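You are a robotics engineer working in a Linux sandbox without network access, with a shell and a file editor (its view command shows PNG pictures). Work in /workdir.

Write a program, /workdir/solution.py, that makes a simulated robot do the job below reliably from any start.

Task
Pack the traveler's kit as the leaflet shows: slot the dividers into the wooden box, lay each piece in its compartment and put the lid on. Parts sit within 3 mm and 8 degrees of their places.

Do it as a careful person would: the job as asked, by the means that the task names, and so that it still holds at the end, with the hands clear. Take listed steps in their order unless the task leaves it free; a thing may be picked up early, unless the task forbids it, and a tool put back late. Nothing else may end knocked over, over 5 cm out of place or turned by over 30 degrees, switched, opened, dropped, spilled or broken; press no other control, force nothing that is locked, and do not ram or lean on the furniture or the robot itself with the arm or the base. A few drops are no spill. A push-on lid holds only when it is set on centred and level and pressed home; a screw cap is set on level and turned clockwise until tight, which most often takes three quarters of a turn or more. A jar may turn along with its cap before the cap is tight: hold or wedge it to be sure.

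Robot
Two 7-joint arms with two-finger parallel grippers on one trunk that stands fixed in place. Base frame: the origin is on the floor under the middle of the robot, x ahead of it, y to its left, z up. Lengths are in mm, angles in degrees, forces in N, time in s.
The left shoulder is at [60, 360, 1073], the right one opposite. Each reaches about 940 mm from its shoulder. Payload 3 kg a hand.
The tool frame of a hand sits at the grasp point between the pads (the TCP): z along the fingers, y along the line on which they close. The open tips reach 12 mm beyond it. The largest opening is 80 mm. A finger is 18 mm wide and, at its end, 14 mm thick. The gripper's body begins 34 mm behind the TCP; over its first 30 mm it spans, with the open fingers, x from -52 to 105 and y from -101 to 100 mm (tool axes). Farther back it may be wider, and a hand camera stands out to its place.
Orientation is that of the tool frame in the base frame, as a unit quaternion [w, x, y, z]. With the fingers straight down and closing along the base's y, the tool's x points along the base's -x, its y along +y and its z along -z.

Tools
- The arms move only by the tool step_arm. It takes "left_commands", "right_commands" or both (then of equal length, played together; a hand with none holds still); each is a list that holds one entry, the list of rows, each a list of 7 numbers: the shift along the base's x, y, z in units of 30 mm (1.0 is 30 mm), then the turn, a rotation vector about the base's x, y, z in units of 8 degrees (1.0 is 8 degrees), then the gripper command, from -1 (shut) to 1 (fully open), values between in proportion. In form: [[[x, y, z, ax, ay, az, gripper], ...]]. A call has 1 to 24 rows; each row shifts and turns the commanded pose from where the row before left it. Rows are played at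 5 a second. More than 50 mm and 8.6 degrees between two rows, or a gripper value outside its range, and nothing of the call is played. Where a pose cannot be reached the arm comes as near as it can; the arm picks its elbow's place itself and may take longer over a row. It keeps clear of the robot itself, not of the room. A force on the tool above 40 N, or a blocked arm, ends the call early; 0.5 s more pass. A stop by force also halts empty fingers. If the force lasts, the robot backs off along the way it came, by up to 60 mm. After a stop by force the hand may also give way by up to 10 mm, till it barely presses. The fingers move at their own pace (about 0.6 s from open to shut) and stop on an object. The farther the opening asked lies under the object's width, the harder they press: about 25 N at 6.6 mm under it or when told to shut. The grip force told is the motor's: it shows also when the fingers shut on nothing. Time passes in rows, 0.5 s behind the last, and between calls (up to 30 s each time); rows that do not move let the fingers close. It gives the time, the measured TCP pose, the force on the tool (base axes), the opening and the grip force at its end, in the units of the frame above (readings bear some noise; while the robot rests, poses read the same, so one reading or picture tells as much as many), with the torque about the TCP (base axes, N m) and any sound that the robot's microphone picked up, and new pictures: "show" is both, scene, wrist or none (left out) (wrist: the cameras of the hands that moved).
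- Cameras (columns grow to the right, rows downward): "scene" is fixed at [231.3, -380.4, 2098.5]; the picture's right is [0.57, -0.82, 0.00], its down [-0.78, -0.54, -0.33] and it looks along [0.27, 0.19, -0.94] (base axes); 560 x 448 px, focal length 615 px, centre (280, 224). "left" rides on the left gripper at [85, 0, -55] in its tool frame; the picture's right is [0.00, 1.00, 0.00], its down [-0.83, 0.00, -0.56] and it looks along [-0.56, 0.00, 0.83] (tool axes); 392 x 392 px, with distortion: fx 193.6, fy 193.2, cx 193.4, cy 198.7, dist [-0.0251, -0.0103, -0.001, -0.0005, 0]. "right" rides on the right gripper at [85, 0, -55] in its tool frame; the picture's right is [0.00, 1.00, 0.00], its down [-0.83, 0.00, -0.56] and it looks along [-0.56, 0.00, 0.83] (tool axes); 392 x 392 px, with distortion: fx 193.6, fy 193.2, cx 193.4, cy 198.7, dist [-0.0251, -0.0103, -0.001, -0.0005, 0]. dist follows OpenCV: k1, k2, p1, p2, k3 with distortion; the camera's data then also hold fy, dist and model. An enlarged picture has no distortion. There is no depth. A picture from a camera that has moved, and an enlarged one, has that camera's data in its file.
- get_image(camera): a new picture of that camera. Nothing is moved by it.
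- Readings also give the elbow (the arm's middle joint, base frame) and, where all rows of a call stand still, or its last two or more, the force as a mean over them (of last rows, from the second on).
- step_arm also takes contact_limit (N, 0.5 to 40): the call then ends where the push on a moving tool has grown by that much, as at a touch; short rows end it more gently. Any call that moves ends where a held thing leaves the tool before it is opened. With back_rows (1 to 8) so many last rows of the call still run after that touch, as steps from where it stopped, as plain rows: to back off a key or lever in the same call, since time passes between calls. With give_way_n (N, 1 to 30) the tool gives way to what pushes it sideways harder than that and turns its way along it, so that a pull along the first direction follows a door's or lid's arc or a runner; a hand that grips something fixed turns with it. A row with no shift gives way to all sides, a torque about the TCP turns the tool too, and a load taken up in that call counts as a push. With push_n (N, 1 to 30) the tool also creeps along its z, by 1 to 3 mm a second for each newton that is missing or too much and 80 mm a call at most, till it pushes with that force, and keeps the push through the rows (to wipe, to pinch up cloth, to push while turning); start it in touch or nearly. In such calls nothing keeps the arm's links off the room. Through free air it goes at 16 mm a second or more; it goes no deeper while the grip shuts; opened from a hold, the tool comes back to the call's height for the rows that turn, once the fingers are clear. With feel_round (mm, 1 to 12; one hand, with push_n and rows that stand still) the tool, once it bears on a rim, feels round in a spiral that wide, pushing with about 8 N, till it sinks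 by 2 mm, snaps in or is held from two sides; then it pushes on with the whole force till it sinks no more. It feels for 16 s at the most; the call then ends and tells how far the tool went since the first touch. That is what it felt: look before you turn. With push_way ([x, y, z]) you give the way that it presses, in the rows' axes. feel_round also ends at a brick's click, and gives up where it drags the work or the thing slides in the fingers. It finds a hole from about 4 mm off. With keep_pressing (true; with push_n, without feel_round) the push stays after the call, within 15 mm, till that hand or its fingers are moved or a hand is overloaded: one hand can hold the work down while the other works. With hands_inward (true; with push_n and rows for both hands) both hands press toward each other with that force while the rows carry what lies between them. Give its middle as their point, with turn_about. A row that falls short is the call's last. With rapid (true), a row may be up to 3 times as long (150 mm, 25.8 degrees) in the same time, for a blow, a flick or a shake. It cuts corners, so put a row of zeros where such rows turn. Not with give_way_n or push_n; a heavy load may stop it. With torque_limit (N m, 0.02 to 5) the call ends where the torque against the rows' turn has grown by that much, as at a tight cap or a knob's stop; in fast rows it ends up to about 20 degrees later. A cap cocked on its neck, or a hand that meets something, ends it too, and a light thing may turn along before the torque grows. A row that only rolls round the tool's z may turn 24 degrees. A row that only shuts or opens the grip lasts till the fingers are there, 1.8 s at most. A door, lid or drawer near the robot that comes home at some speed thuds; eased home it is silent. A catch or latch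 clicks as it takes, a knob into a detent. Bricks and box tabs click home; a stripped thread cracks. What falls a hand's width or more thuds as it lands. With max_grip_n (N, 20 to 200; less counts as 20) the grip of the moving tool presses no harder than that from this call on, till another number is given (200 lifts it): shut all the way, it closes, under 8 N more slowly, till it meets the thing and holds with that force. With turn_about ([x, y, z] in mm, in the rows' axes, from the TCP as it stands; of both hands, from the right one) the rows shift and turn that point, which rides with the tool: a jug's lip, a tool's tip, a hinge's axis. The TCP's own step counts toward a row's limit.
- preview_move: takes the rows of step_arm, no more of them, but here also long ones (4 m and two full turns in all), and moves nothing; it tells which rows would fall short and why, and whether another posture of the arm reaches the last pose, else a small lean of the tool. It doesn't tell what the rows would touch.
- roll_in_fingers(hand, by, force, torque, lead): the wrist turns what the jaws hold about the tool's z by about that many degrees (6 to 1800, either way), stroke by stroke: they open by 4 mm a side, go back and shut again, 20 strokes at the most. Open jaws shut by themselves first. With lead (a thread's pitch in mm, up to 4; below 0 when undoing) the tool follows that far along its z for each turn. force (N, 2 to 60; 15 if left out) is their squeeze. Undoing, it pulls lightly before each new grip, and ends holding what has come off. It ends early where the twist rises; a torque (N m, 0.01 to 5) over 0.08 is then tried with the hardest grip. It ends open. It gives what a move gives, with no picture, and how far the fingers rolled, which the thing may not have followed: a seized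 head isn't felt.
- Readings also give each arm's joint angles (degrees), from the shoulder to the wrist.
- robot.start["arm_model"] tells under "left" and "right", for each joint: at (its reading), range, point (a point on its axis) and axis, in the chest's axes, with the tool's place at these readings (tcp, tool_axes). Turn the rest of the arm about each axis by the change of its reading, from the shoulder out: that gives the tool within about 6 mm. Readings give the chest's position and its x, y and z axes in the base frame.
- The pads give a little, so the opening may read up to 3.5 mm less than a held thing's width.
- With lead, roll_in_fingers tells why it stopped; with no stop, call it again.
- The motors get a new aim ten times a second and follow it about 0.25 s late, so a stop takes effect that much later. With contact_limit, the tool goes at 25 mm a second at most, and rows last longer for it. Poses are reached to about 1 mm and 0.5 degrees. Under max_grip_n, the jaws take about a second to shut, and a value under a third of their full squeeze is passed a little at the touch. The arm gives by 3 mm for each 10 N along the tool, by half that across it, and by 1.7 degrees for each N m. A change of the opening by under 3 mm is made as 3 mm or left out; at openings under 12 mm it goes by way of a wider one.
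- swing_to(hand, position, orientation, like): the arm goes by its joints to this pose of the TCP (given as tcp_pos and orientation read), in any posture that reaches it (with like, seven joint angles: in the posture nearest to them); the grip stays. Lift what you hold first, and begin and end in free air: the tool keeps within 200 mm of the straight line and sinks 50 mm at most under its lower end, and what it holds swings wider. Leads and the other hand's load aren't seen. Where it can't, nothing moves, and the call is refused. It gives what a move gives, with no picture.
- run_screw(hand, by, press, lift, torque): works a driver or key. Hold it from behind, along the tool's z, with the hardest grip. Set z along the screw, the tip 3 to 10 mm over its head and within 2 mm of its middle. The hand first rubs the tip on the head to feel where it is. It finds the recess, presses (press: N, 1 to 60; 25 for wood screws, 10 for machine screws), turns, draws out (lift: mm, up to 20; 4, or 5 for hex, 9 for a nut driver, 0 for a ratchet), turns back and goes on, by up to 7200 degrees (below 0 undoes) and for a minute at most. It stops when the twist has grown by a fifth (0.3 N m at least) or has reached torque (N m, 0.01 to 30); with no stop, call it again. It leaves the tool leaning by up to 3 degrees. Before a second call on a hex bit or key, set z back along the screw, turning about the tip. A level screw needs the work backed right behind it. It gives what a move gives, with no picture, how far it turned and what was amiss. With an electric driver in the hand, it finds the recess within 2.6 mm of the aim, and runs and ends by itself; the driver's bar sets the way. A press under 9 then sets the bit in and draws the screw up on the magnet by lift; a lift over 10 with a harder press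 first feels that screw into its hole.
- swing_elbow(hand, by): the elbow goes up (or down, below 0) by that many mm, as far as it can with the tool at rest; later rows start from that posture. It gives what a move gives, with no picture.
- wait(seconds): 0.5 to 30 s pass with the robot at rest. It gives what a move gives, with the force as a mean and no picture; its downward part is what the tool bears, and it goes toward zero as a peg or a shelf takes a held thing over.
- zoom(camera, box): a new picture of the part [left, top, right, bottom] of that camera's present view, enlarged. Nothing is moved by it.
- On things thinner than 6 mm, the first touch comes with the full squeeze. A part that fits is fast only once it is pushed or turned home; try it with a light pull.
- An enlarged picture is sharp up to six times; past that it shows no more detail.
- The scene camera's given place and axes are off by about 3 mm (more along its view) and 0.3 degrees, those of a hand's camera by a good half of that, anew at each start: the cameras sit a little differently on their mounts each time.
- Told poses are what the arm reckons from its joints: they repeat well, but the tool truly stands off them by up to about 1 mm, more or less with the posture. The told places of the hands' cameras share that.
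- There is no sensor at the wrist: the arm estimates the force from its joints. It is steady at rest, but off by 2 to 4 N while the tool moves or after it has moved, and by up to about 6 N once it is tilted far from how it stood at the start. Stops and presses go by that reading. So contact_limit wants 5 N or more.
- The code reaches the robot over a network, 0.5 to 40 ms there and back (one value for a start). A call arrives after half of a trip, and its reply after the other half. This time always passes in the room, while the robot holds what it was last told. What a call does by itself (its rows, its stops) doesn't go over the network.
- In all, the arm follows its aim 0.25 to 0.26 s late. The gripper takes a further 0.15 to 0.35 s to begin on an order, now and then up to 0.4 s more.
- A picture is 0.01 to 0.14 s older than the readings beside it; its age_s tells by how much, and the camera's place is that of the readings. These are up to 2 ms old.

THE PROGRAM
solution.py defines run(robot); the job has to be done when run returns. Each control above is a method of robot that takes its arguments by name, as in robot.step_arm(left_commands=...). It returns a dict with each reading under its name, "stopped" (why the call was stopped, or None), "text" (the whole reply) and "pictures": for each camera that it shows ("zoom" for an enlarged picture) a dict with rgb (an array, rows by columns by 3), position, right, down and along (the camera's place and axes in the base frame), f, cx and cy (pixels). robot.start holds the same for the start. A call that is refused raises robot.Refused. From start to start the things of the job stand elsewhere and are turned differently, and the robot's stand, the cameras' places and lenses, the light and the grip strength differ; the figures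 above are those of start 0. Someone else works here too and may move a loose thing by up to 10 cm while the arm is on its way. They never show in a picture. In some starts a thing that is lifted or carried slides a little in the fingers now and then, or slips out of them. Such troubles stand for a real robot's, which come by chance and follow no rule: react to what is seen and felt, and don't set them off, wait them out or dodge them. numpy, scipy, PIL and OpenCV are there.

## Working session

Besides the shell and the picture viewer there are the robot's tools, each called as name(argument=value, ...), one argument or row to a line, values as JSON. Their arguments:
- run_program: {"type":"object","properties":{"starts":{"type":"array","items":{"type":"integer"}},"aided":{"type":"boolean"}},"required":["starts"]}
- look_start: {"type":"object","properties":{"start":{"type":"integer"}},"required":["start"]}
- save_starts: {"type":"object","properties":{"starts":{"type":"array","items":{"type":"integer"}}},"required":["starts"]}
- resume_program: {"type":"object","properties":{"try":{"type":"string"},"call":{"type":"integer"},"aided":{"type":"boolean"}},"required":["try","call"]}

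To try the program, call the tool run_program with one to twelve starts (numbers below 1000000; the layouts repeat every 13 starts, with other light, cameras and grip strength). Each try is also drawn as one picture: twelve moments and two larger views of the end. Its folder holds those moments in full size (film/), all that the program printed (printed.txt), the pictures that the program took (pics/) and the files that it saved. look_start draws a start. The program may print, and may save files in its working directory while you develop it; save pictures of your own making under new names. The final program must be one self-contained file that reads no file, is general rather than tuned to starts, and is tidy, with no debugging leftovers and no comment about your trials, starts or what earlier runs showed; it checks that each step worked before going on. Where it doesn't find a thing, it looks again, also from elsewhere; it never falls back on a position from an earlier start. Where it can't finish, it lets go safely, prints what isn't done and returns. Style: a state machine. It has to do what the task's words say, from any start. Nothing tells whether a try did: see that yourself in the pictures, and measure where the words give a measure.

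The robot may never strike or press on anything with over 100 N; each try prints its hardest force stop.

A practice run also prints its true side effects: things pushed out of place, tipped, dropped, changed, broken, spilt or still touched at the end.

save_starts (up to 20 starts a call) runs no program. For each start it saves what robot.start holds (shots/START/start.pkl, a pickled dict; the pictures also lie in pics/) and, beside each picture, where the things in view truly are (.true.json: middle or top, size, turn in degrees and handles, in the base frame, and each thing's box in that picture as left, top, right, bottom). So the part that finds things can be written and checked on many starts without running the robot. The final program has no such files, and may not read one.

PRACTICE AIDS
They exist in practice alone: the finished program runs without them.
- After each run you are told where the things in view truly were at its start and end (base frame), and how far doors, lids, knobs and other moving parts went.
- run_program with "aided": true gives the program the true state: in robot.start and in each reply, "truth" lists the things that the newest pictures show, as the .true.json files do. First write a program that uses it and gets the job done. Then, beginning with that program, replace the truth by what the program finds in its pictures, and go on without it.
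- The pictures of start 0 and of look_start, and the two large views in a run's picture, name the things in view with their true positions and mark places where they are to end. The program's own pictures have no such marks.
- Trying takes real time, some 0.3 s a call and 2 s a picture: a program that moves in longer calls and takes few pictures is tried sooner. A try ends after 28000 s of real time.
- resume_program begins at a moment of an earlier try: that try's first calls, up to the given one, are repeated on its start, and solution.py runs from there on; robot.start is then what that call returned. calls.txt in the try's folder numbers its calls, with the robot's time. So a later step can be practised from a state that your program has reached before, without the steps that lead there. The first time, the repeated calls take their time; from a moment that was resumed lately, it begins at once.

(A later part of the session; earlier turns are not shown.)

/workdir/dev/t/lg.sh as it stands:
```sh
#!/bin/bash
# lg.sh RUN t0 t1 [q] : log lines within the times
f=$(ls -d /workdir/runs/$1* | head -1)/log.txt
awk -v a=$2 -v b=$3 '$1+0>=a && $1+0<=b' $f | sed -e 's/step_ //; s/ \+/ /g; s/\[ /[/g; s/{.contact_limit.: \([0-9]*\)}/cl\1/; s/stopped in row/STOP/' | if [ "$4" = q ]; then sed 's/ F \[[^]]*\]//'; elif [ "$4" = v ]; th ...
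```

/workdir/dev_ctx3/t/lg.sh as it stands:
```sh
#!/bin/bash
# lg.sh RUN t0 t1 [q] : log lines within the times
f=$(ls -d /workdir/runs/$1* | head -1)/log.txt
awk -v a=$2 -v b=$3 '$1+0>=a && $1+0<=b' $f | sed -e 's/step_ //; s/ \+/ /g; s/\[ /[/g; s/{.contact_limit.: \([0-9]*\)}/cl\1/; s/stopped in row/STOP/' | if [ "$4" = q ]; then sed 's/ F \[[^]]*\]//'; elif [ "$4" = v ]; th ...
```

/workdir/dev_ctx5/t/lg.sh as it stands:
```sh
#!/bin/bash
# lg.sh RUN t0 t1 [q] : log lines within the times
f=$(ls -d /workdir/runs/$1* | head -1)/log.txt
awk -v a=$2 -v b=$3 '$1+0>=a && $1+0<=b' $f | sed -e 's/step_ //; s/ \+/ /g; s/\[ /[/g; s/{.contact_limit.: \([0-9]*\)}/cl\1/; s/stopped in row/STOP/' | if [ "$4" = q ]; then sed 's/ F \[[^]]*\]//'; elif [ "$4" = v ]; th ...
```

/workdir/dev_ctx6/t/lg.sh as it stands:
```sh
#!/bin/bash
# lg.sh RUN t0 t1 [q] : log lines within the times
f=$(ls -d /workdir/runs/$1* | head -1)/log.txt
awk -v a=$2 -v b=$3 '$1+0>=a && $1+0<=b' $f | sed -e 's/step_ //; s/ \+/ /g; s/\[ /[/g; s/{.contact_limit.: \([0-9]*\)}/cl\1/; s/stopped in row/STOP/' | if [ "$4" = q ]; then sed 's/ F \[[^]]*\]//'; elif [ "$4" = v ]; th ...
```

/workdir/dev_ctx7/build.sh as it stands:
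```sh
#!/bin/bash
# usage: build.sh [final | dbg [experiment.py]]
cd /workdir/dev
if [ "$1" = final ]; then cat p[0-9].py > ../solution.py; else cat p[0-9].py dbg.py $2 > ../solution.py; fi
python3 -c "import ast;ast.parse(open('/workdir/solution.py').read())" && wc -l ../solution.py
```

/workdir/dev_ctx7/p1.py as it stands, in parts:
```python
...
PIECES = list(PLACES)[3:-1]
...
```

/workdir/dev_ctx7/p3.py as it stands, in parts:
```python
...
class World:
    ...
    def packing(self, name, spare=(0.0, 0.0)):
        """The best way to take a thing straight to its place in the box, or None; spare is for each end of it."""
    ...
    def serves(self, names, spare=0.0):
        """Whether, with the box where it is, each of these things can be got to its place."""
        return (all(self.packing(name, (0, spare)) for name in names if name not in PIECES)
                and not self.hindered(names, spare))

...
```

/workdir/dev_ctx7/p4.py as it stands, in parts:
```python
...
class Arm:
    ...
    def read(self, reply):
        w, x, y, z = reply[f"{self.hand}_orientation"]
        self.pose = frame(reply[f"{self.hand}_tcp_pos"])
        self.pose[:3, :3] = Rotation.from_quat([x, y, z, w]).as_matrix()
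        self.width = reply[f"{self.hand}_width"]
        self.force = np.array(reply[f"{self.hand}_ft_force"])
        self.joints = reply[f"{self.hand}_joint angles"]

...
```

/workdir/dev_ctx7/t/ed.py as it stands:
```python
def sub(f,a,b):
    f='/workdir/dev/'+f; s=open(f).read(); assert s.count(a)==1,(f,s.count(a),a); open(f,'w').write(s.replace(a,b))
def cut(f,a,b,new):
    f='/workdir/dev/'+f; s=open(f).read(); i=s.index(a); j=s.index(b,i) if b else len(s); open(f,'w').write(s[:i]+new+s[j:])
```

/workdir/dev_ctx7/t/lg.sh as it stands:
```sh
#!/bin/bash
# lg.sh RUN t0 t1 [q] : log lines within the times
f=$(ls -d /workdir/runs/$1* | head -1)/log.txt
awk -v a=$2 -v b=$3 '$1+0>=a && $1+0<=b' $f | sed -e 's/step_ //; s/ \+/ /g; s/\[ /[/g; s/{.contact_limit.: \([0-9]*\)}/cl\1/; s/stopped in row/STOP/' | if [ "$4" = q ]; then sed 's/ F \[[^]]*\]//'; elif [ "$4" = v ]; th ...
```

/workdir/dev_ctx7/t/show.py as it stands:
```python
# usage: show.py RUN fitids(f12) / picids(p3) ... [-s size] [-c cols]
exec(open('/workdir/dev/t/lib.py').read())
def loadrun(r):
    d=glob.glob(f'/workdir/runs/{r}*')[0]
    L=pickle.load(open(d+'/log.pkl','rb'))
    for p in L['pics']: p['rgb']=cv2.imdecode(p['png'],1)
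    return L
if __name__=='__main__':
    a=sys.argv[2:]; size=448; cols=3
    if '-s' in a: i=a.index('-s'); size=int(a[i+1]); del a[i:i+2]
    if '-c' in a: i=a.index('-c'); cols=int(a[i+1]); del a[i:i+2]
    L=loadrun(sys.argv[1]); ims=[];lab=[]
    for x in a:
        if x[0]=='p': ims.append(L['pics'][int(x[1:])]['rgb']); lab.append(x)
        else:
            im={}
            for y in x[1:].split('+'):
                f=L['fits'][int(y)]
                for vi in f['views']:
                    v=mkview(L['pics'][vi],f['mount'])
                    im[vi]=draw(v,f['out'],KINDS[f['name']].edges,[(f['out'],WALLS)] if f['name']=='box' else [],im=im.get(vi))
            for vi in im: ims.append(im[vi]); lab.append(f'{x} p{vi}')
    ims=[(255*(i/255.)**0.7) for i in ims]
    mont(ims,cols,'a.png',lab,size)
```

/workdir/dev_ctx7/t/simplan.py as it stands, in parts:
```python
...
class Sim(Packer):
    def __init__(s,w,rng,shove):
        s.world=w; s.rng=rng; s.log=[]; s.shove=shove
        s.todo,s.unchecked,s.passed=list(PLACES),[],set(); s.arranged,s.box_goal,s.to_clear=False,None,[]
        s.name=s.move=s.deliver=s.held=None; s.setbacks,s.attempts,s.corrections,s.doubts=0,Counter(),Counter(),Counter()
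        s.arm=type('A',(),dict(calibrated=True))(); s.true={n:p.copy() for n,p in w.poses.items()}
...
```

```bash
cd /workdir && W=200 dev/t/lg.sh 029_start47 58 76 q; W=200 dev/t/lg.sh 029_start47 745 800 v | head -50; W=200 dev/t/lg.sh 029_start56 205 218 q
```

```text
 61.3 #39 r n10 [801.3, -151.3, 910.2] yaw 15.9 lean 0.0 w 80.0 q [23, 52, -11, 63, 10, 66, -4, -260] 
 62.4 fit15 box v[7] q0.77 [813.1 -148.2 740.2] -79.7/0.0 moved [0.1 -0.2 0.2] -0.1 err [0.1 -1.2 0.2] 0.3 tilt 0
 64.6 #42 r n8 [765.8, -135.5, 910.1] yaw 61.5 lean 0.3 w 24.4 q [22, 44, -5, 76, 4, 59, -46, -264] 
 66.6 #43 r n7 [736.4, -121.3, 910.0] yaw 100.3 lean 0.1 w 24.4 q [18, 40, 2, 85, -2, 56, -80, -277] 
 67.5 #44 swing r n0 [737.0, -121.6, 909.7] yaw 100.1 lean 0.2 w 24.4 q [24, 40, -6, 84, 5, 56, -83, -259] 
 68.7 #45 r n3 [737.0, -120.9, 828.7] yaw 100.1 lean 0.2 w 24.4 q [23, 47, -5, 84, 5, 48, -83, -252] 
 69.7 fit16 box v[8] q0.24 [820. -152.3 741. ] -79.9/0.0 moved [5.3 6. 1. ] -0.2 err [60. 50.7 1. ] -0.9 tilt 0
 73.3 #48 r n15 [737.1, -121.6, 781.2] yaw 100.1 lean 0.2 w 24.4 q [23, 52, -4, 83, 5, 45, -83, -249] cl8 
 74.3 #49 r n1 [737.1, -121.6, 781.1] yaw 100.1 lean 0.2 w 0.0 q [23, 52, -4, 83, 5, 45, -83, -249] 
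 74.3 SETBACK the fingers did not get the box's wall
 74.3 >> Setback: the fingers did not get the box's wall.
 74.3 STATE recover 
 75.6 #50 r n1 [737.1, -121.6, 781.1] yaw 100.1 lean 0.2 w 8.0 q [23, 52, -4, 83, 5, 45, -83, -249] 
 751.9 fit148 lid v[130] q0.94 [805.2 125.8 738. ] 86.2/0.0 moved [0.1 0.7 -2. ] 0.4 err [0.2 -1.2 -12.5] -179.8 tilt 0
 751.9 fit149 lid v[131] q0.86 [805.2 127.2 738.1] 86.2/0.0 moved [1.6 0.8 -1.9] 0.3 err [0.2 0.2 -12.4] -179.8 tilt 0
 751.9 fit150 lid v[132] q0.97 [803.8 127.6 738. ] 86.3/0.0 moved [1.9 2.2 -2. ] 0.4 err [-1.2 0.6 -12.5] -179.7 tilt 0
 751.9 cal [1.01 -0.91 -1.95] [-0.16 0. 0.01] 0.93 err [-0.5 -0.3 -10.5] -179.8 tilt 0
 751.9 STATE plan_packing lid
 751.9 STATE plan_clearing lid
 751.9 SETBACK no way to the lid was found
 751.9 >> Setback: no way to the lid was found.
 751.9 STATE recover lid
 753.8 STATE survey lid
 779.5 fit151 box v[133, 134, 135] q0.94 [767.8 -172.7 740.5] 121.1/0.0 moved [2.3 1.1 0.5] -1.9 err [-0.2 -1.7 0.5] -179.9 tilt 0
 779.5 fit152 lid v[133, 134, 135] q0.99 [806.1 125.5 740. ] 85.8/0.0 moved [-1. -1.7 0. ] -0.3 err [1.1 -1.5 -10.5] 179.8 tilt 0
 779.5 fit153 divider rest v[133, 134, 135] q0.75 [632.1 128. 740. ] 89.9/0.0 moved [-0.2 -1. 0. ] -0.2 
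 779.5 fit154 key rest v[133, 134, 135] q0.83 [617.8 -169.6 740. ] 82.0/0.0 moved [-0.1 -0.3 0. ] 0.1 
 779.5 STATE choose lid
 779.5 STATE plan_packing lid
 783.8 STATE fetch lid
 795.1 fit155 lid v[136] q1.00 [804.2 127.4 740. ] 86.2/0.0 moved [1.8 2. 0. ] 0.4 err [-0.8 0.4 -10.5] -179.8 tilt 0
 205.8 ident39 bee tin v[31] q0.67 [881.5 -250.5 740. ] 27.0/0.0 moved [-0.3 -1. 0. ] 27.0 err [0.5 0.5 0. ] 1.0 tilt 0
 205.8 ident40 bee tin v[32] q0.75 [881.4 -250.5 740. ] 27.0/0.0 moved [-0.4 -1.1 0. ] 27.0 err [0.4 0.5 0. ] 1.0 tilt 0
 205.8 ident41 bee tin v[32] q0.75 [881.4 -250.5 740. ] 27.0/0.0 moved [-0.6 -0.5 0. ] 27.0 err [0.4 0.5 0. ] 1.0 tilt 0
 205.8 STATE plan_packing bee tin
 205.8 STATE plan_clearing bee tin
 205.8 STATE fetch bee tin
 207.5 #161 r n1 [810.3, -257.5, 886.7] yaw 7.9 lean 0.2 w 50.0 q [12, 50, -6, 70, 5, 60, -2, -308] 
 208.9 #162 r n4 [809.7, -251.3, 887.0] yaw -2.9 lean 15.2 w 50.0 q [17, 43, -10, 88, 6, 35, 9, -294] 
 210.0 #163 r n3 [880.3, -250.5, 887.4] yaw -2.8 lean 15.1 w 50.0 q [13, 58, -9, 60, 6, 48, 9, -301] 
 211.0 #164 r n2 [880.9, -250.7, 830.1] yaw -2.8 lean 15.1 w 50.0 q [13, 64, -8, 58, 6, 44, 9, -300] 
 212.1 fit42 bee tin v[33] q0.88 [882.5 -251.1 740. ] 27.0/0.0 moved [0.7 -1. 0. ] 0.0 err [1.5 -0.1 0. ] 1.0 tilt 0
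 212.1 sign bee tin 0.0
 213.4 #167 r n4 [880.8, -251.8, 775.0] yaw -2.8 lean 15.2 w 50.0 q [12, 71, -8, 53, 6, 41, 10, -302] 
 215.0 #168 r n6 [881.6, -251.0, 769.5] yaw -2.8 lean 15.4 w 50.0 q [12, 72, -7, 52, 6, 41, 9, -303] cl10 STOP 5 (right hand): the force on the tool changed by as much as was asked; the commanded pose
 216.3 #169 r n4 [881.8, -251.0, 768.7] yaw -2.7 lean 15.2 w 50.0 q [12, 72, -7, 52, 6, 41, 9, -304] cl10 STOP 4 (right hand): the force on the tool changed by as much as was asked; the commanded pose
 216.3 SETBACK the fingers met something on their way down to the bee tin
 216.3 >> Setback: the fingers met something on their way down to the bee tin.
 216.3 STATE recover bee tin
 217.0 #170 r n1 [881.3, -251.5, 768.5] yaw -3.1 lean 14.9 w 50.0 q [12, 72, -8, 52, 6, 42, 10, -302] 
```

```bash
cd /workdir && cat dev/t/lg.sh; W=260 dev/t/lg.sh 029_start42 415 445 ; W=200 dev/t/lg.sh 029_start56 216 222;  W=200 dev/t/lg.sh 029_start56 236 275 q
```

```text
#!/bin/bash
# lg.sh RUN t0 t1 [q] : log lines within the times
f=$(ls -d /workdir/runs/$1* | head -1)/log.txt
awk -v a=$2 -v b=$3 '$1+0>=a && $1+0<=b' $f | sed -e 's/step_ //; s/ \+/ /g; s/\[ /[/g; s/{.contact_limit.: \([0-9]*\)}/cl\1/; s/stopped in row/STOP/' | if [ "$4" = q ]; then sed 's/ F \[[^]]*\]//'; elif [ "$4" = v ]; then grep -v '#'; else sed 's/ q \[[^]]*\]//'; fi | cut -c1-${W:-150}
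 415.3 #334 r n3 [825.3, -415.4, 935.0] yaw -6.7 lean 0.2 w 80.0 F [-0.9, 1.4, -0.9] 
 416.3 sign teal tape 0.0
 416.3 ident83 teal tape v[64] q0.98 [916.4 -461.1 740. ] 0.0/0.0 moved [-0.6 -0.3 0. ] 0.0 err [0.4 0.9 0.5] 75.0 tilt 0
 416.3 STATE plan_packing teal tape
 416.3 STATE plan_clearing teal tape
 416.3 STATE fetch teal tape
 417.6 #337 r n3 [809.7, -346.3, 934.0] yaw -6.9 lean 0.4 w 44.9 F [-0.4, 1.7, -0.8] 
 420.7 #338 r n13 [809.7, -345.7, 934.3] yaw 70.8 lean 9.5 w 44.9 F [-1.1, 1.8, -1.6] 
 421.7 #339 swing r n0 [809.8, -346.4, 933.8] yaw 70.6 lean 9.5 w 44.9 F [-1.0, 1.4, -1.0] 
 424.6 #340 r n12 [809.4, -346.1, 934.3] yaw 140.3 lean 18.0 w 44.9 F [-0.2, 1.1, -0.1] 
 425.5 #341 swing r n0 [810.0, -345.7, 934.3] yaw 140.1 lean 18.1 w 44.9 F [0.5, 0.9, 0.1] 
 427.1 #342 r n5 [913.8, -458.8, 935.0] yaw 139.9 lean 32.7 w 44.9 F [-1.4, 0.6, -1.3] 
 428.5 #343 r n4 [914.0, -459.2, 830.5] yaw 139.9 lean 32.8 w 44.9 F [0.7, -0.7, -0.7] 
 429.5 fit84 teal tape v[65] q0.96 [915.9 -461. 740. ] 0.0/0.0 moved [-0.6 0.1 0. ] 0.0 err [-0.1 1. 0.5] 75.0 tilt 0
 429.5 sign teal tape 0.0
 430.9 #346 r n4 [913.9, -459.8, 776.0] yaw 139.9 lean 32.8 w 44.9 F [-0.1, 0.4, 0.4] 
 432.6 #347 r n6 [913.6, -459.6, 757.5] yaw 139.9 lean 32.8 w 44.9 F [0.5, 0.6, 0.5] cl10 
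 433.6 #348 r n1 [913.8, -460.0, 758.7] yaw 139.9 lean 32.8 w 32.5 F [-0.4, -0.3, 0.5] STOP 1 (right hand): the force on the tool passed its limit at 40 N (the readings are from after the stop); the commanded pose is now the measured one 
 434.9 #349 r n4 [913.3, -459.7, 773.2] yaw 139.9 lean 32.8 w 32.5 F [-0.1, 0.1, -1.0] 
 434.9 STATE stage teal tape
 436.2 #350 r n3 [913.8, -459.6, 831.0] yaw 139.9 lean 32.8 w 32.5 F [0.4, 0.6, -1.7] 
 438.5 #351 r n8 [809.8, -346.4, 830.9] yaw 139.8 lean 17.9 w 32.5 F [0.1, -0.2, -0.1] 
 439.2 #352 r n1 [810.7, -346.0, 830.9] yaw 142.1 lean 18.1 w 32.5 F [-1.3, 1.2, 0.3] 
 440.5 #353 r n4 [838.4, -418.1, 831.2] yaw 142.1 lean 18.0 w 32.5 F [-0.5, 1.6, -0.7] 
 441.6 #354 r n3 [838.6, -418.3, 777.3] yaw 142.1 lean 18.1 w 32.5 F [0.4, 1.2, -0.8] 
 443.1 #355 r n5 [838.1, -418.2, 762.8] yaw 142.1 lean 18.1 w 32.5 F [-0.7, -0.1, 1.3] cl6 
 444.6 #356 r n3 [838.1, -418.2, 762.7] yaw 142.1 lean 18.1 w 44.4 F [-0.1, -0.1, -0.2] 
 444.6 STATE choose teal tape
 216.3 #169 r n4 [881.8, -251.0, 768.7] yaw -2.7 lean 15.2 w 50.0 F [-1.9, 0.9, 0.3] cl10 STOP 4 (right hand): the force on the tool changed by as much as was asked; the commanded pose now lies on the
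 216.3 SETBACK the fingers met something on their way down to the bee tin
 216.3 >> Setback: the fingers met something on their way down to the bee tin.
 216.3 STATE recover bee tin
 217.0 #170 r n1 [881.3, -251.5, 768.5] yaw -3.1 lean 14.9 w 50.0 F [-2.0, 0.7, 0.0] 
 219.1 #171 r n8 [881.1, -251.5, 829.9] yaw -3.1 lean 14.9 w 50.0 F [-0.7, 1.6, 0.3] 
 219.1 STATE survey bee tin
 221.2 #172 r n8 [877.7, -252.0, 1084.8] yaw -3.1 lean 14.9 w 80.0 F [-1.6, 1.3, 0.7] 
 240.6 #185 r n7 [810.1, -207.8, 1085.3] yaw 11.4 lean 0.3 w 80.0 q [11, 49, 2, 43, -1, 89, 0, -303] 
 242.3 #186 swing r n0 [810.2, -206.4, 1085.9] yaw 11.4 lean 0.3 w 80.0 q [14, 49, -4, 42, 3, 89, -1, -298] 
 243.0 #187 r n1 [811.7, -207.0, 1085.2] yaw 11.4 lean 0.3 w 80.0 q [13, 50, -4, 41, 3, 90, -1, -298] 
 244.8 #188 r n6 [814.7, -206.2, 913.3] yaw 11.4 lean 0.3 w 80.0 q [16, 52, -7, 63, 6, 66, -2, -288] 
 245.8 ident56 bee tin v[37] q0.69 [890.8 -192.1 740. ] 25.0/0.0 moved [-0.1 -1. 0. ] 25.0 err [-0.2 0.9 0. ] 0.0 tilt 0
 245.8 ident57 bee tin v[38] q0.71 [890.8 -192. 740. ] 26.0/0.0 moved [-0.1 -1. 0. ] 26.0 err [-0.2 1. 0. ] 1.0 tilt 0
 245.8 ident58 bee tin v[38] q0.69 [890.8 -192. 740. ] 25.0/0.0 moved [-1.2 -0. 0. ] 25.0 err [-0.2 1. 0. ] 0.0 tilt 0
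 245.8 STATE plan_packing bee tin
 245.8 STATE plan_clearing bee tin
 245.8 STATE fetch bee tin
 247.5 #192 r n1 [810.1, -206.5, 913.0] yaw 11.4 lean 0.3 w 50.0 q [16, 51, -7, 65, 6, 65, -2, -288] 
 249.8 #193 r n9 [810.2, -202.0, 912.8] yaw 65.2 lean 5.7 w 50.0 q [11, 46, 2, 74, -4, 54, -51, -303] 
 250.8 #194 swing r n0 [810.0, -201.9, 912.9] yaw 65.0 lean 5.8 w 50.0 q [18, 46, -8, 74, 5, 54, -55, -284] 
 253.5 #195 r n11 [809.9, -196.4, 912.5] yaw 129.7 lean 12.7 w 50.0 q [10, 43, 3, 82, -8, 43, -111, -305] 
 254.4 #196 swing r n0 [810.0, -196.2, 912.4] yaw 129.5 lean 12.7 w 50.0 q [17, 43, -5, 82, 0, 43, -115, -287] 
 256.5 #197 r n8 [810.1, -191.6, 913.2] yaw 176.2 lean 17.9 w 50.0 q [11, 41, 3, 86, -12, 36, -155, -305] 
 257.5 #198 swing r n0 [810.1, -191.5, 913.2] yaw 176.2 lean 17.8 w 50.0 q [17, 41, -4, 87, -4, 35, -159, -288] 
 258.7 #199 r n3 [889.2, -191.4, 913.7] yaw 176.1 lean 20.9 w 50.0 q [14, 58, -3, 58, -4, 44, -160, -288] 
 259.8 #200 r n3 [889.5, -191.4, 831.2] yaw 175.9 lean 21.1 w 50.0 q [15, 66, -5, 56, -3, 38, -160, -284] 
 260.8 fit59 bee tin v[39] q0.84 [889.9 -192.3 740. ] 26.0/0.0 moved [-1. 0.1 0. ] 0.0 err [-1.1 0.7 0. ] 1.0 tilt 0
 260.8 sign bee tin 0.0
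 262.2 #203 r n4 [887.7, -191.9, 775.7] yaw 175.9 lean 21.1 w 50.0 q [14, 73, -4, 51, -4, 36, -160, -285] 
 263.9 #204 r n6 [887.7, -192.3, 757.6] yaw 175.9 lean 21.0 w 50.0 q [14, 76, -4, 48, -4, 36, -159, -286] cl10 
 265.5 #205 r n1 [887.7, -192.2, 757.6] yaw 176.0 lean 21.0 w 38.4 q [14, 76, -4, 48, -4, 36, -159, -285] 
 266.9 #206 r n4 [888.0, -192.0, 772.5] yaw 176.0 lean 21.0 w 38.4 q [14, 74, -4, 50, -4, 36, -159, -285] 
 266.9 STATE stage bee tin
 268.1 #207 r n3 [887.5, -192.1, 829.9] yaw 175.9 lean 21.0 w 38.4 q [14, 66, -4, 57, -4, 38, -160, -286] 
 271.2 #208 r n13 [678.6, -39.8, 830.6] yaw 176.7 lean 18.0 w 38.4 q [38, 40, -11, 104, -8, 22, -139, -208] 
 272.3 #209 r n3 [677.8, -39.6, 773.3] yaw 176.7 lean 18.0 w 38.4 q [38, 47, -11, 102, -8, 17, -138, -197] 
 273.8 #210 r n5 [678.5, -39.8, 758.9] yaw 176.7 lean 18.0 w 38.4 q [38, 49, -10, 101, -9, 16, -137, -195] cl6 
```

```bash
cd /workdir && cat > /tmp/e.py <<'EOF'
exec(open('/workdir/dev/t/ed.py').read())
sub('p3.py', "self.packing(name, (0, spare)) for name in names if name not in PIECES", "self.packing(name, (spare, spare)) for name in names if name not in PIECES")
sub('t/simplan.py', "s.setbacks,s.attempts,s.corrections,s.doubts=0,", "s.setbacks,s.attempts,s.corrections,s.doubts=0,")
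EOF
python3 /tmp/e.py && dev/build.sh dbg inj1.py; head -30 dev/t/plan.py; python3 dev/t/show.py 029_start47 f155 -s 700
```

```text
2113 ../solution.py
exec(open('/workdir/dev/t/lib.py').read())
FAR=[936,956,940,948,952,940,966,950,944,958,948,962,950]; RIGHT={4:-630,10:-580}
def world(s):
    T=alltruth(s); P={n:tpose(T[t]) for n,t in TN.items() if t in T}
    L=P['long divider']
    if 'divider rest' not in P: P['divider rest']=L@frame((0,-34,-4))
    if 'key rest' not in P: P['key rest']=P['key']@frame((0,0,-11))
    P['first short divider']=L@frame((0,-34,0)); P['second short divider']=L@frame((0,-68,0))
    return World(P,dict(near=frame((550,-150,740),180),right=frame((720,RIGHT.get(s,-530),740),-90),far=frame((FAR[s],-160,740),0)))
def desc(m): return f"yaw{yaw_of(m.take)-180+360*(yaw_of(m.take)<45):.0f}/t{lean_of(m.take):.0f}/c{m.cost:.1f}"
def sim(w,log):
    todo=list(PLACES)
    def stage(n,later=None):
        m=w.staging(n,later)
        if not m: log(f'NOSTAGE {n}'); return False
        tw=w.fetching(n)[0][3]
        P=m.leave@inverse(m.take)@w.poses[n]@frame(yaw=tw); w.poses[n]=frame((*P[:2,3],740),yaw_of(P)); log(f'stage {n[:6]} {desc(m)} tw{tw} ->{np.round(w.poses[n][:2,3])}'); return True
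    def slide(names):
        g=w.box_goal(names)
        if not g: log('NOGOAL'); return False
        for n in g[1]:
            if not stage(n,g[0]): return False
        d=g[0][:2,3]-w.poses['box'][:2,3]; log(f"slide {np.round(d)} {wrap(yaw_of(g[0])-yaw_of(w.poses['box'])):.0f}")
        D=g[0]@inverse(w.poses['box'])
        for n in PLACES:
            if n not in todo: w.poses[n]=D@w.poses[n]
        w.poses['box']=g[0]; return True
    if not w.serves(todo): slide(todo) or slide(todo[:-1])
    for n in list(todo):
        for k in range(6):
```

run_program(
  starts=[57,58,59],
  aided=true,
)

```text
start 57: the program ran to its end; ended at 361 s after 252 calls; force stops 0; side effects: none; picture: runs/030_start57/film.png
truly, at the start (base frame, mm): keepsake box middle [750.0, -150.0, 760.0], turned -93.0 degrees; long divider middle [688.0, 114.0, 755.0], turned -78.0 degrees; short divider middle [621.0, 100.0, 755.0], turned -78.0 degrees; short divider middle [654.0, 107.0, 755.0], turned -78.0 degrees; bee seal tin middle [882.0, -303.0, 748.0], turned -91.0 degrees; tree seal tin middle [715.0, -486.0, 748.0], turned -117.0 degrees; teal washi tape middle [647.0, -407.0, 747.0], turned -81.0 degrees; postage stamp box middle [867.0, -479.0, 748.0], turned 154.0 degrees; pink ticket bundle middle [629.0, -330.0, 748.0], turned 179.0 degrees; manila tag bundle middle [741.0, -406.0, 747.0], turned 152.0 degrees; red washi tape middle [727.0, -328.0, 747.0], turned 53.0 degrees; little brass key middle [593.0, -64.0, 753.0], turned -63.0 degrees; keepsake box lid middle [820.0, 151.0, 756.0], turned -90.0 degrees; key rest middle [591.0, -63.0, 745.0], turned -63.0 degrees; divider rest middle [654.0, 107.0, 746.0], turned -78.0 degrees
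truly, at the end (base frame, mm): keepsake box middle [750.0, -150.0, 760.0], turned -93.0 degrees; long divider middle [755.0, -139.0, 774.0], turned -114.0 degrees; short divider middle [621.0, 100.0, 755.0], turned -78.0 degrees; short divider middle [654.0, 107.0, 755.0], turned -78.0 degrees; bee seal tin middle [882.0, -303.0, 748.0], turned -91.0 degrees; tree seal tin middle [715.0, -486.0, 748.0], turned -117.0 degrees; teal washi tape middle [647.0, -407.0, 747.0], turned -81.0 degrees; postage stamp box middle [867.0, -479.0, 748.0], turned 154.0 degrees; pink ticket bundle middle [629.0, -330.0, 748.0], turned 179.0 degrees; manila tag bundle middle [741.0, -406.0, 747.0], turned 152.0 degrees; red washi tape middle [727.0, -328.0, 747.0], turned 53.0 degrees; little brass key middle [593.0, -64.0, 753.0], turned -63.0 degrees; keepsake box lid middle [820.0, 151.0, 756.0], turned -90.0 degrees; teal box left front ear middle [607.0, 387.0, 741.0], turned to -0.0 degrees (shut 90.0, open 0.0); teal box left side middle [606.0, 489.0, 741.0], turned to 0.0 degrees (shut 90.0, open 0.0); teal box left back ear middle [607.0, 590.0, 741.0], turned to 0.0 degrees (shut 90.0, open 0.0)
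truly, parts that move: teal box left front ear turns from 90 (shut) to 0 (open) degrees: -0 at the start, -0 to -0 on the way, -0 at the end; teal box left side turns from 90 (shut) to 0 (open) degrees: 0 at the start, 0 to 0 on the way, 0 at the end; teal box left back ear turns from 90 (shut) to 0 (open) degrees: 0 at the start, 0 to 0 on the way, 0 at the end; teal box inner wall turns from 90 (shut) to 0 (open) degrees: -0 at the start, -0 to -0 on the way, -0 at the end
[['long divider', 'slot', 9], ['bee tin', 'lay', 6], ['key', 'lay', 8], ['lid', 'fit_lid', 5]]
84 Setback: the held thing slipped out of the fingers.
136 Setback: the long divider did not meet the box's wall.
168 Setback: the long divider did not meet the box's wall.
199 Setback: the long divider did not meet the box's wall.
230 Setback: the long divider did not meet the box's wall.
262 Setback: the long divider did not meet the box's wall.
294 Setback: the long divider did not meet the box's wall.
323 Setback: the long divider did not meet the box's wall.
Not done: long divider, first short divider, second short divider, bee tin, tree tin, teal tape, stamp box, pi
pics 42 cpu 26

start 58: the program ran to its end; ended at 846 s after 672 calls; force stops 0; side effects: none; picture: runs/030_start58/film.png
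truly, at the start (base frame, mm): keepsake box middle [779.0, -116.0, 760.0], turned -89.0 degrees; long divider middle [649.0, 148.0, 755.0], turned -95.0 degrees; short divider middle [581.0, 153.0, 755.0], turned -95.0 degrees; short divider middle [615.0, 150.0, 755.0], turned -95.0 degrees; bee seal tin middle [877.0, -448.0, 748.0], turned -18.0 degrees; tree seal tin middle [652.0, -458.0, 748.0], turned 31.0 degrees; teal washi tape middle [839.0, -312.0, 747.0], turned 142.0 degrees; postage stamp box middle [589.0, -70.0, 748.0], turned 90.0 degrees; pink ticket bundle middle [564.0, -194.0, 748.0], turned -109.0 degrees; manila tag bundle middle [763.0, -392.0, 747.0], turned 30.0 degrees; red washi tape middle [911.0, -113.0, 747.0], turned 125.0 degrees; little brass key middle [643.0, -159.0, 753.0], turned -80.0 degrees; keepsake box lid middle [805.0, 152.0, 756.0], turned -77.0 degrees; divider rest middle [615.0, 150.0, 746.0], turned -95.0 degrees; teal box inner wall middle [735.0, 327.0, 741.0], turned to -0.0 degrees (shut 90.0, open 0.0); teal box wall top middle [735.0, 357.0, 741.0], turned to -0.0 degrees (shut 90.0, open 0.0)
truly, at the end (base frame, mm): keepsake box middle [747.0, -119.0, 760.0], turned -79.0 degrees; long divider middle [754.0, -105.0, 764.0], turned -105.0 degrees; short divider middle [581.0, 153.0, 755.0], turned -95.0 degrees; short divider middle [615.0, 150.0, 755.0], turned -95.0 degrees; bee seal tin middle [877.0, -448.0, 748.0], turned -18.0 degrees; tree seal tin middle [652.0, -458.0, 748.0], turned 31.0 degrees; teal washi tape middle [839.0, -312.0, 747.0], turned 142.0 degrees; postage stamp box middle [589.0, -70.0, 748.0], turned 90.0 degrees; pink ticket bundle middle [564.0, -194.0, 748.0], turned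 -109.0 degrees; manila tag bundle middle [763.0, -392.0, 747.0], turned 30.0 degrees; red washi tape middle [911.0, -113.0, 747.0], turned 125.0 degrees; little brass key middle [643.0, -159.0, 753.0], turned -80.0 degrees; keepsake box lid middle [805.0, 152.0, 756.0], turned -77.0 degrees; teal box left front ear middle [607.0, 387.0, 741.0], turned to -0.0 degrees (shut 90.0, open 0.0); teal box left side middle [606.0, 489.0, 741.0], turned to 0.0 degrees (shut 90.0, open 0.0); key rest middle [641.0, -158.0, 745.0], turned -80.0 degrees
truly, parts that move: teal box inner wall turns from 90 (shut) to 0 (open) degrees: -0 at the start, -0 to -0 on the way, -0 at the end; teal box wall top turns from 90 (shut) to 0 (open) degrees: -0 at the start, -0 to -0 on the way, -0 at the end; teal box left front ear turns from 90 (shut) to 0 (open) degrees: -0 at the start, -0 to -0 on the way, -0 at the end; teal box left side turns from 90 (shut) to 0 (open) degrees: 0 at the start, 0 to 0 on the way, 0 at the end
[['long divider', 'slot', 10], ['tree tin', 'lay', 10], ['key', 'lay', 5], ['lid', 'fit_lid', 2]]
115 Setback: the held thing slipped out of the fingers.
175 Setback: the long divider was not found.
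235 Setback: the long divider was not found.
295 Setback: the long divider was not found.
387 Setback: the long divider is not where it was.
448 Setback: the long divider is not where it was.
487 Setback: no way to the long divider was found.
530 Setback: the fingers met something on their way down to the long divider.
579 Setback: the fingers met something on their way down to the long divider.
628 Setback: the fingers met something on their way down to the long divider.
669 Setback: no way to the long divider was found.
707 Setback: no way to the long divider was found.
750 Setback: the fingers met something on their way down to the long divider.
796 Setback: the fingers met something on their way down to the long divider.
839 Setback: the fingers met something on their way down to the long divider.
Not done: long divider, first short divider, second short divider, bee tin, tree tin, teal tape, stamp box, pi
pics 143 cpu 128

start 59: the program ran to its end; ended at 1042 s after 897 calls; force stops 0; side effects: none; picture: runs/030_start59/film.png
truly, at the start (base frame, mm): keepsake box middle [782.0, -127.0, 760.0], turned -89.0 degrees; long divider middle [643.0, 134.0, 755.0], turned -95.0 degrees; short divider middle [575.0, 140.0, 755.0], turned -95.0 degrees; short divider middle [609.0, 137.0, 755.0], turned -95.0 degrees; bee seal tin middle [587.0, -448.0, 748.0], turned 6.0 degrees; tree seal tin middle [695.0, -289.0, 748.0], turned 170.0 degrees; teal washi tape middle [873.0, -305.0, 747.0], turned 47.0 degrees; postage stamp box middle [664.0, -152.0, 748.0], turned 18.0 degrees; pink ticket bundle middle [615.0, -364.0, 748.0], turned 23.0 degrees; manila tag bundle middle [720.0, -385.0, 747.0], turned -167.0 degrees; red washi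 tape middle [933.0, -458.0, 747.0], turned -34.0 degrees; little brass key middle [598.0, -66.0, 753.0], turned -65.0 degrees; keepsake box lid middle [792.0, 138.0, 756.0], turned -83.0 degrees; divider rest middle [609.0, 137.0, 746.0], turned -95.0 degrees; key rest middle [597.0, -65.0, 745.0], turned -65.0 degrees; teal box left front ear middle [607.0, 387.0, 741.0], turned to -0.0 degrees (shut 90.0, open 0.0)
truly, at the end (base frame, mm): keepsake box middle [766.0, -127.0, 760.0], turned -74.0 degrees; long divider middle [766.0, -127.0, 756.0], turned -74.0 degrees; short divider middle [772.0, -150.0, 756.0], turned -164.0 degrees; short divider middle [754.0, -84.0, 756.0], turned -164.0 degrees; bee seal tin middle [777.0, -40.0, 753.0], turned -74.0 degrees; tree seal tin middle [752.0, -176.0, 765.0], turned -163.0 degrees; teal washi tape middle [873.0, -305.0, 747.0], turned 47.0 degrees; postage stamp box middle [664.0, -152.0, 748.0], turned 18.0 degrees; pink ticket bundle middle [615.0, -364.0, 748.0], turned 23.0 degrees; manila tag bundle middle [720.0, -385.0, 747.0], turned -167.0 degrees; red washi tape middle [933.0, -458.0, 747.0], turned -34.0 degrees; little brass key middle [598.0, -66.0, 753.0], turned -65.0 degrees; keepsake box lid middle [792.0, 138.0, 756.0], turned -83.0 degrees; teal box left front ear middle [607.0, 387.0, 741.0], turned to -0.0 degrees (shut 90.0, open 0.0); teal box left side middle [606.0, 489.0, 741.0], turned to 0.0 degrees (shut 90.0, open 0.0); teal box left back ear middle [607.0, 590.0, 741.0], turned to 0.0 degrees (shut 90.0, open 0.0)
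truly, parts that move: teal box left front ear turns from 90 (shut) to 0 (open) degrees: -0 at the start, -0 to -0 on the way, -0 at the end; teal box left side turns from 90 (shut) to 0 (open) degrees: 0 at the start, 0 to 0 on the way, 0 at the end; teal box left back ear turns from 90 (shut) to 0 (open) degrees: 0 at the start, 0 to 0 on the way, 0 at the end; teal box inner wall turns from 90 (shut) to 0 (open) degrees: -0 at the start, -0 to -0 on the way, -0 at the end
[['long divider', 'slot', 11], ['tree tin', 'lay', 15], ['key', 'lay', 8], ['lid', 'fit_lid', 3]]
115 Setback: the held thing slipped out of the fingers.
371 Setback: the fingers found no tree tin.
416 Setback: the held thing slipped out of the fingers.
448 Setback: the tree tin is not where it was.
499 Setback: the tree tin was not found.
553 Setback: the tree tin was not found.
608 Setback: the tree tin was not found.
660 Setback: the tree tin was not found.
711 Setback: the tree tin was not found.
768 Setback: the tree tin was not found.
825 Setback: the tree tin was not found.
879 Setback: the tree tin was not found.
933 Setback: the tree tin was not found.
983 Setback: the tree tin was not found.
1035 Setback: the tree tin was not found.
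Not done: tree tin, teal tape, stamp box, pink tickets, manila tags, red tape, key, lid
pics 193 cpu 74
```

```bash
cd /workdir && W=170 dev/t/lg.sh 030_start57 78 170 | grep -v "swing" | head -90
```

```text
 78.0 #56 r n1 [678.2, -172.5, 829.9] yaw 87.2 lean 0.1 w 2.6 F [-0.3, 0.5, -2.1] 
 79.3 #57 r n4 [748.3, -153.9, 829.8] yaw 67.3 lean 0.2 w 2.6 F [-2.2, 0.8, 0.2] 
 80.4 held17 long divider v[9] q1.00 [758. -130.7 807.3] -112.6/1.8 moved [0.3 0.3 0.7] 0.0 err [0.2 -0.3 0.3] 0.4 tilt 0
 80.4 slip xyz [-0.4 -0.3 -1.4] pitch 1.8
 80.4 held18 long divider v[10] q1.00 [757.9 -130.7 807.2] -112.5/2.0 moved [0.8 0.2 0.5] 0.1 err [0.1 -0.4 0.2] 0.5 tilt 0
 80.4 slip xyz [0. -0.2 -1.4] pitch 2.0
 80.4 fit19 box v[11] q0.90 [749.5 -150.2 740. ] -92.7/0.0 moved [-0.2 0.2 0. ] -0.1 err [-0.5 -0.2 0. ] 0.3 tilt 0
 80.4 INJECT ['long divider', 'slot', -2]
 83.8 SETBACK the held thing slipped out of the fingers
 83.8 >> Setback: the held thing slipped out of the fingers.
 83.8 STATE recover long divider
 85.0 #64 r n3 [744.0, -164.2, 822.4] yaw 67.6 lean 0.2 w 0.0 F [-1.0, 2.1, 0.2] 
 86.5 #65 r n3 [744.0, -164.2, 822.4] yaw 67.6 lean 0.2 w 15.9 F [-0.9, 2.1, 0.2] 
 87.2 #66 r n1 [744.0, -164.2, 822.4] yaw 67.6 lean 0.2 w 15.9 F [-0.9, 2.1, 0.2] 
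 87.9 #67 r n1 [743.9, -164.5, 827.5] yaw 67.6 lean 0.2 w 15.9 F [-0.7, 1.3, -1.8] 
 87.9 STATE survey long divider
 90.3 #68 r n9 [744.2, -164.2, 1084.8] yaw 67.4 lean 0.1 w 79.9 F [0.0, 1.2, -1.7] 
 92.6 #69 r n9 [568.6, 36.5, 1084.8] yaw 37.9 lean 0.3 w 79.9 F [-0.2, 0.8, -0.5] 
 95.8 #72 r n8 [673.1, -161.2, 1085.6] yaw 17.6 lean 0.2 w 79.9 F [-1.5, 1.1, -0.4] 
 99.9 #76 r n6 [704.9, -348.0, 1085.0] yaw -1.7 lean 0.3 w 79.9 F [-0.4, 1.4, -0.4] 
 100.9 #77 r n2 [704.7, -382.3, 1085.1] yaw -1.7 lean 0.2 w 79.9 F [0.3, 2.8, -1.3] 
 101.9 fit20 box v[12, 13, 14] q0.95 [749.4 -150.4 739.6] 87.4/0.0 moved [-0.4 -1.4 -0.4] -2.6 err [-0.6 -0.4 -0.4] -179.6 tilt 0
 101.9 fit21 lid v[12, 13, 14] q0.99 [819.8 150.7 740. ] 89.8/0.0 moved [-0.3 -0. 0. ] -0.0 err [-0.2 -0.3 -10.5] 179.8 tilt 0
 101.9 fit22 divider rest v[12, 13, 14] q0.73 [653.5 107.2 740. ] 101.5/0.0 moved [-0.3 -1.9 0. ] -0.4 
 101.9 fit23 pink tickets v[12, 13, 14] q0.90 [628.5 -330. 740. ] -1.5/0.0 moved [-0.1 -0.1 0. ] 0.1 err [-0.5 -0. 0. ] 179.5 tilt 0
 101.9 fit24 stamp box v[12, 13, 14] q0.45 [866. -480.2 740. ] 154.3/0.0 moved [-0.5 -3.4 0. ] -0.7 err [-1. -1.2 -0.1] 0.3 tilt 0
 101.9 fit25 teal tape v[12, 13, 14] q1.00 [646.2 -407.3 740. ] 0.0/0.0 moved [0. -0.3 0. ] 0.0 err [-0.8 -0.3 0.5] 81.0 tilt 0
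 101.9 fit26 red tape v[12, 13, 14] q0.90 [726.9 -327.8 740. ] 0.0/0.0 moved [0. -0.1 0. ] 0.0 err [-0.1 0.2 0.5] -53.0 tilt 0
 101.9 fit27 tree tin v[12, 13, 14] q0.70 [714.3 -487. 740. ] 0.0/0.0 moved [0. -0.3 0. ] 0.0 err [-0.7 -1. 0. ] 117.0 tilt 0
 101.9 fit28 manila tags v[12, 13, 14] q0.95 [741. -406.9 740. ] 151.9/0.0 moved [-0.1 0.2 0. ] 0.0 err [0. -0.9 0.4] -0.1 tilt 0
 101.9 fit29 key rest v[12, 13, 14] q0.83 [590.6 -63.4 740. ] 116.7/0.0 moved [-0.3 -0. 0. ] 0.0 
 101.9 fit30 bee tin v[12, 13, 14] q0.62 [883.2 -303.2 740. ] 0.0/0.0 moved [-0. -0.2 0. ] 0.0 err [1.2 -0.2 0. ] 91.0 tilt 0
 101.9 fit31 stamp box v[12, 13, 14] q0.47 [864.2 -483.4 740. ] 155.0/0.0 moved [-6. 3.4 0. ] -2.5 err [-2.8 -4.4 -0.1] 1.0 tilt 0
 101.9 dividers {'first': [620.0, 99.0, 102.0], 'secon': [654.0, 106.0, 102.0]}
 105.1 #80 r n2 [704.7, -348.5, 1085.1] yaw -1.7 lean 0.3 w 79.9 F [-1.0, -1.1, -0.9] 
 107.2 #81 r n8 [754.2, -107.8, 1084.8] yaw 20.0 lean 0.3 w 79.9 F [-1.4, -0.6, -0.8] 
 108.7 #82 r n5 [754.7, -107.6, 930.2] yaw 19.9 lean 0.3 w 79.9 F [0.2, 0.5, 0.3] 
 110.9 #85 r n3 [801.4, -156.0, 929.8] yaw 15.4 lean 0.2 w 79.9 F [-0.7, 1.7, -1.5] 
 112.0 rummage32 long divider v[15, 16] q0.66 [760.3 -128.9 738.7] -114.4/5.3 moved [-12.9 1.7 -1.3] -2.0 err [3.9 10.2 -24.4] -0.4 tilt 10
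 114.6 #88 r n2 [790.7, -118.4, 929.9] yaw 17.9 lean 0.3 w 79.9 F [-0.1, -0.2, -1.2] 
 115.3 #89 r n1 [791.3, -118.4, 910.8] yaw 17.9 lean 0.1 w 79.9 F [-0.6, 1.6, -0.2] 
 116.4 fit33 long divider v[17] q0.57 [758.2 -127.9 738.7] -114.8/5.3 moved [0. -2.3 0. ] -0.4 err [1.8 11.1 -24.4] -0.8 tilt 10
 116.4 STATE choose long divider
 117.6 #92 r n1 [790.6, -117.1, 910.5] yaw 18.5 lean 0.2 w 79.9 F [-0.1, 0.9, -0.9] 
 118.6 fit34 long divider v[18] q0.60 [758.3 -128. 738.7] -114.8/5.3 moved [-0. 0.1 0. ] -0.0 err [1.9 11.1 -24.4] -0.8 tilt 10
 118.6 STATE plan_packing long divider
 118.6 STATE fetch long divider
 120.8 #95 r n8 [746.4, -153.3, 910.2] yaw 65.3 lean 0.5 w 40.0 F [0.4, 2.9, -0.1] 
 123.0 #97 r n3 [746.6, -152.4, 829.0] yaw 65.2 lean 0.7 w 40.0 F [-0.7, 1.3, 0.3] 
 124.0 fit35 long divider v[19] q0.36 [758.8 -128.2 738.7] -113.9/5.3 moved [0. 0.6 0. ] 0.9 err [2.4 10.9 -24.4] 0.1 tilt 10
 125.4 #100 r n4 [747.6, -153.7, 778.1] yaw 65.8 lean 0.8 w 15.9 F [-0.4, 0.6, 0.5] 
 127.2 #101 r n6 [747.9, -153.7, 760.1] yaw 66.2 lean 0.8 w 15.9 F [-0.6, 1.0, 0.9] cl10 
 128.3 #102 r n1 [747.9, -153.7, 760.1] yaw 66.2 lean 0.8 w 2.6 F [-0.6, 1.0, 0.8] 
 129.6 #103 r n4 [747.5, -153.9, 774.7] yaw 66.2 lean 0.8 w 2.6 F [-0.7, 1.6, -2.4] 
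 130.7 fit36 box v[20] q0.66 [749.8 -150.6 739.6] -92.8/0.0 moved [0.1 0.5 -0.4] -0.2 err [-0.2 -0.6 -0.4] 0.2 tilt 0
 130.7 STATE level long divider
 132.0 #106 r n3 [747.6, -153.4, 832.0] yaw 66.2 lean 0.7 w 2.6 F [0.3, 0.7, -0.9] 
 133.3 #107 r n4 [678.1, -172.8, 832.3] yaw 87.1 lean 6.2 w 2.6 F [-0.1, 1.5, 0.2] 
 136.5 #108 r n13 [678.4, -172.8, 793.2] yaw 87.0 lean 6.1 w 2.6 F [-0.6, 1.5, 3.0] cl12 
 136.5 SETBACK the long divider did not meet the box's wall
 136.5 >> Setback: the long divider did not meet the box's wall.
 136.5 STATE recover long divider
 137.6 #109 r n3 [678.4, -172.8, 793.2] yaw 87.0 lean 6.1 w 2.6 F [-0.5, 1.4, 4.0] 
 139.2 #110 r n5 [677.8, -172.8, 828.9] yaw 87.0 lean 6.2 w 2.6 F [-0.9, 0.5, -1.6] 
 139.2 STATE survey long divider
 141.5 #111 r n9 [678.0, -172.3, 1084.6] yaw 87.1 lean 6.0 w 2.6 F [-0.8, 1.1, -1.4] 
 143.8 #112 r n9 [567.6, 36.7, 1084.6] yaw 38.5 lean 0.2 w 2.6 F [-0.1, -0.2, -0.7] 
 147.1 #115 r n8 [673.6, -161.2, 1085.7] yaw 18.2 lean 0.2 w 2.6 F [-0.8, 2.2, -0.3] 
 150.0 #118 r n6 [704.4, -347.7, 1084.8] yaw -1.9 lean 0.2 w 2.6 F [-0.2, 2.0, -0.9] 
 152.1 #120 r n2 [705.1, -381.7, 1084.7] yaw -1.9 lean 0.1 w 2.6 F [0.3, 2.5, -0.7] 
 153.1 fit37 box v[21, 22, 23] q0.96 [749.3 -150.3 739.4] 87.4/0.0 moved [-0.3 -1.3 -0.6] -2.6 err [-0.7 -0.3 -0.6] -179.6 tilt 0
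 153.1 fit38 lid v[21, 22, 23] q0.98 [819.7 150.9 740. ] 89.8/0.0 moved [0.2 0.1 0. ] -0.0 err [-0.3 -0.1 -10.5] 179.8 tilt 0
 153.1 fit39 divider rest v[21, 22, 23] q0.70 [653.3 107.4 740. ] 101.6/0.0 moved [0.3 0.2 0. ] 0.0 
 153.1 fit40 pink tickets v[21, 22, 23] q0.90 [628.4 -329.9 740. ] -1.5/0.0 moved [-0.1 0.1 0. ] -0.0 err [-0.6 0.1 0. ] 179.5 tilt 0
 153.1 fit41 stamp box v[21, 22, 23] q0.46 [865.8 -479.9 740. ] 154.2/0.0 moved [0.1 -3.9 0. ] -0.8 err [-1.2 -0.9 -0.1] 0.2 tilt 0
 153.1 fit42 teal tape v[21, 22, 23] q1.00 [646.1 -407. 740. ] 0.0/0.0 moved [-0. 0.3 0. ] 0.0 err [-0.9 0. 0.5] 81.0 tilt 0
 153.1 fit43 red tape v[21, 22, 23] q0.91 [726.8 -327.7 740. ] 0.0/0.0 moved [-0.2 0.1 0. ] 0.0 err [-0.2 0.3 0.5] -53.0 tilt 0
 153.1 fit44 tree tin v[21, 22, 23] q0.73 [714.3 -486.6 740. ] 0.0/0.0 moved [-0. 0.4 0. ] 0.0 err [-0.7 -0.6 0. ] 117.0 tilt 0
 153.1 fit45 manila tags v[21, 22, 23] q0.94 [740.9 -406.6 740. ] 151.9/0.0 moved [0.3 -0.2 0. ] 0.0 err [-0.1 -0.6 0.4] -0.1 tilt 0
 153.1 fit46 key rest v[21, 22, 23] q0.79 [590.5 -63.2 740. ] 116.5/0.0 moved [0.3 0. 0. ] -0.2 
 153.1 fit47 bee tin v[21, 22, 23] q0.63 [883. -303. 740.] 0.0/0.0 moved [-0.3 0.2 0. ] 0.0 err [1. -0. 0.] 91.0 tilt 0
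 153.1 fit48 stamp box v[21, 22, 23] q0.52 [864. -483.2 740. ] 154.7/0.0 moved [-5.7 3.3 0. ] -2.8 err [-3. -4.2 -0.1] 0.7 tilt 0
 153.1 dividers {'first': [654.0, 107.0, 102.0], 'secon': [620.0, 100.0, 102.0]}
 153.1 STATE level long divider
 155.9 #123 r n2 [704.9, -348.5, 1084.7] yaw -1.9 lean 0.1 w 2.6 F [0.3, -1.3, -0.7] 
 158.2 #124 r n9 [690.4, -252.9, 1084.8] yaw 46.6 lean 3.4 w 2.6 F [-0.5, -0.2, -1.1] 
 160.2 #125 r n7 [678.0, -172.6, 1084.7] yaw 87.2 lean 6.0 w 2.6 F [0.8, 0.2, -0.8] 
 164.7 #127 r n13 [678.0, -172.7, 832.1] yaw 87.2 lean 6.3 w 2.6 F [-1.2, 1.4, 1.3] 
 167.8 #128 r n13 [677.5, -172.9, 793.0] yaw 87.2 lean 6.3 w 2.6 F [-1.1, 0.0, 3.8] cl12 
 167.8 SETBACK the long divider did not meet the box's wall
```

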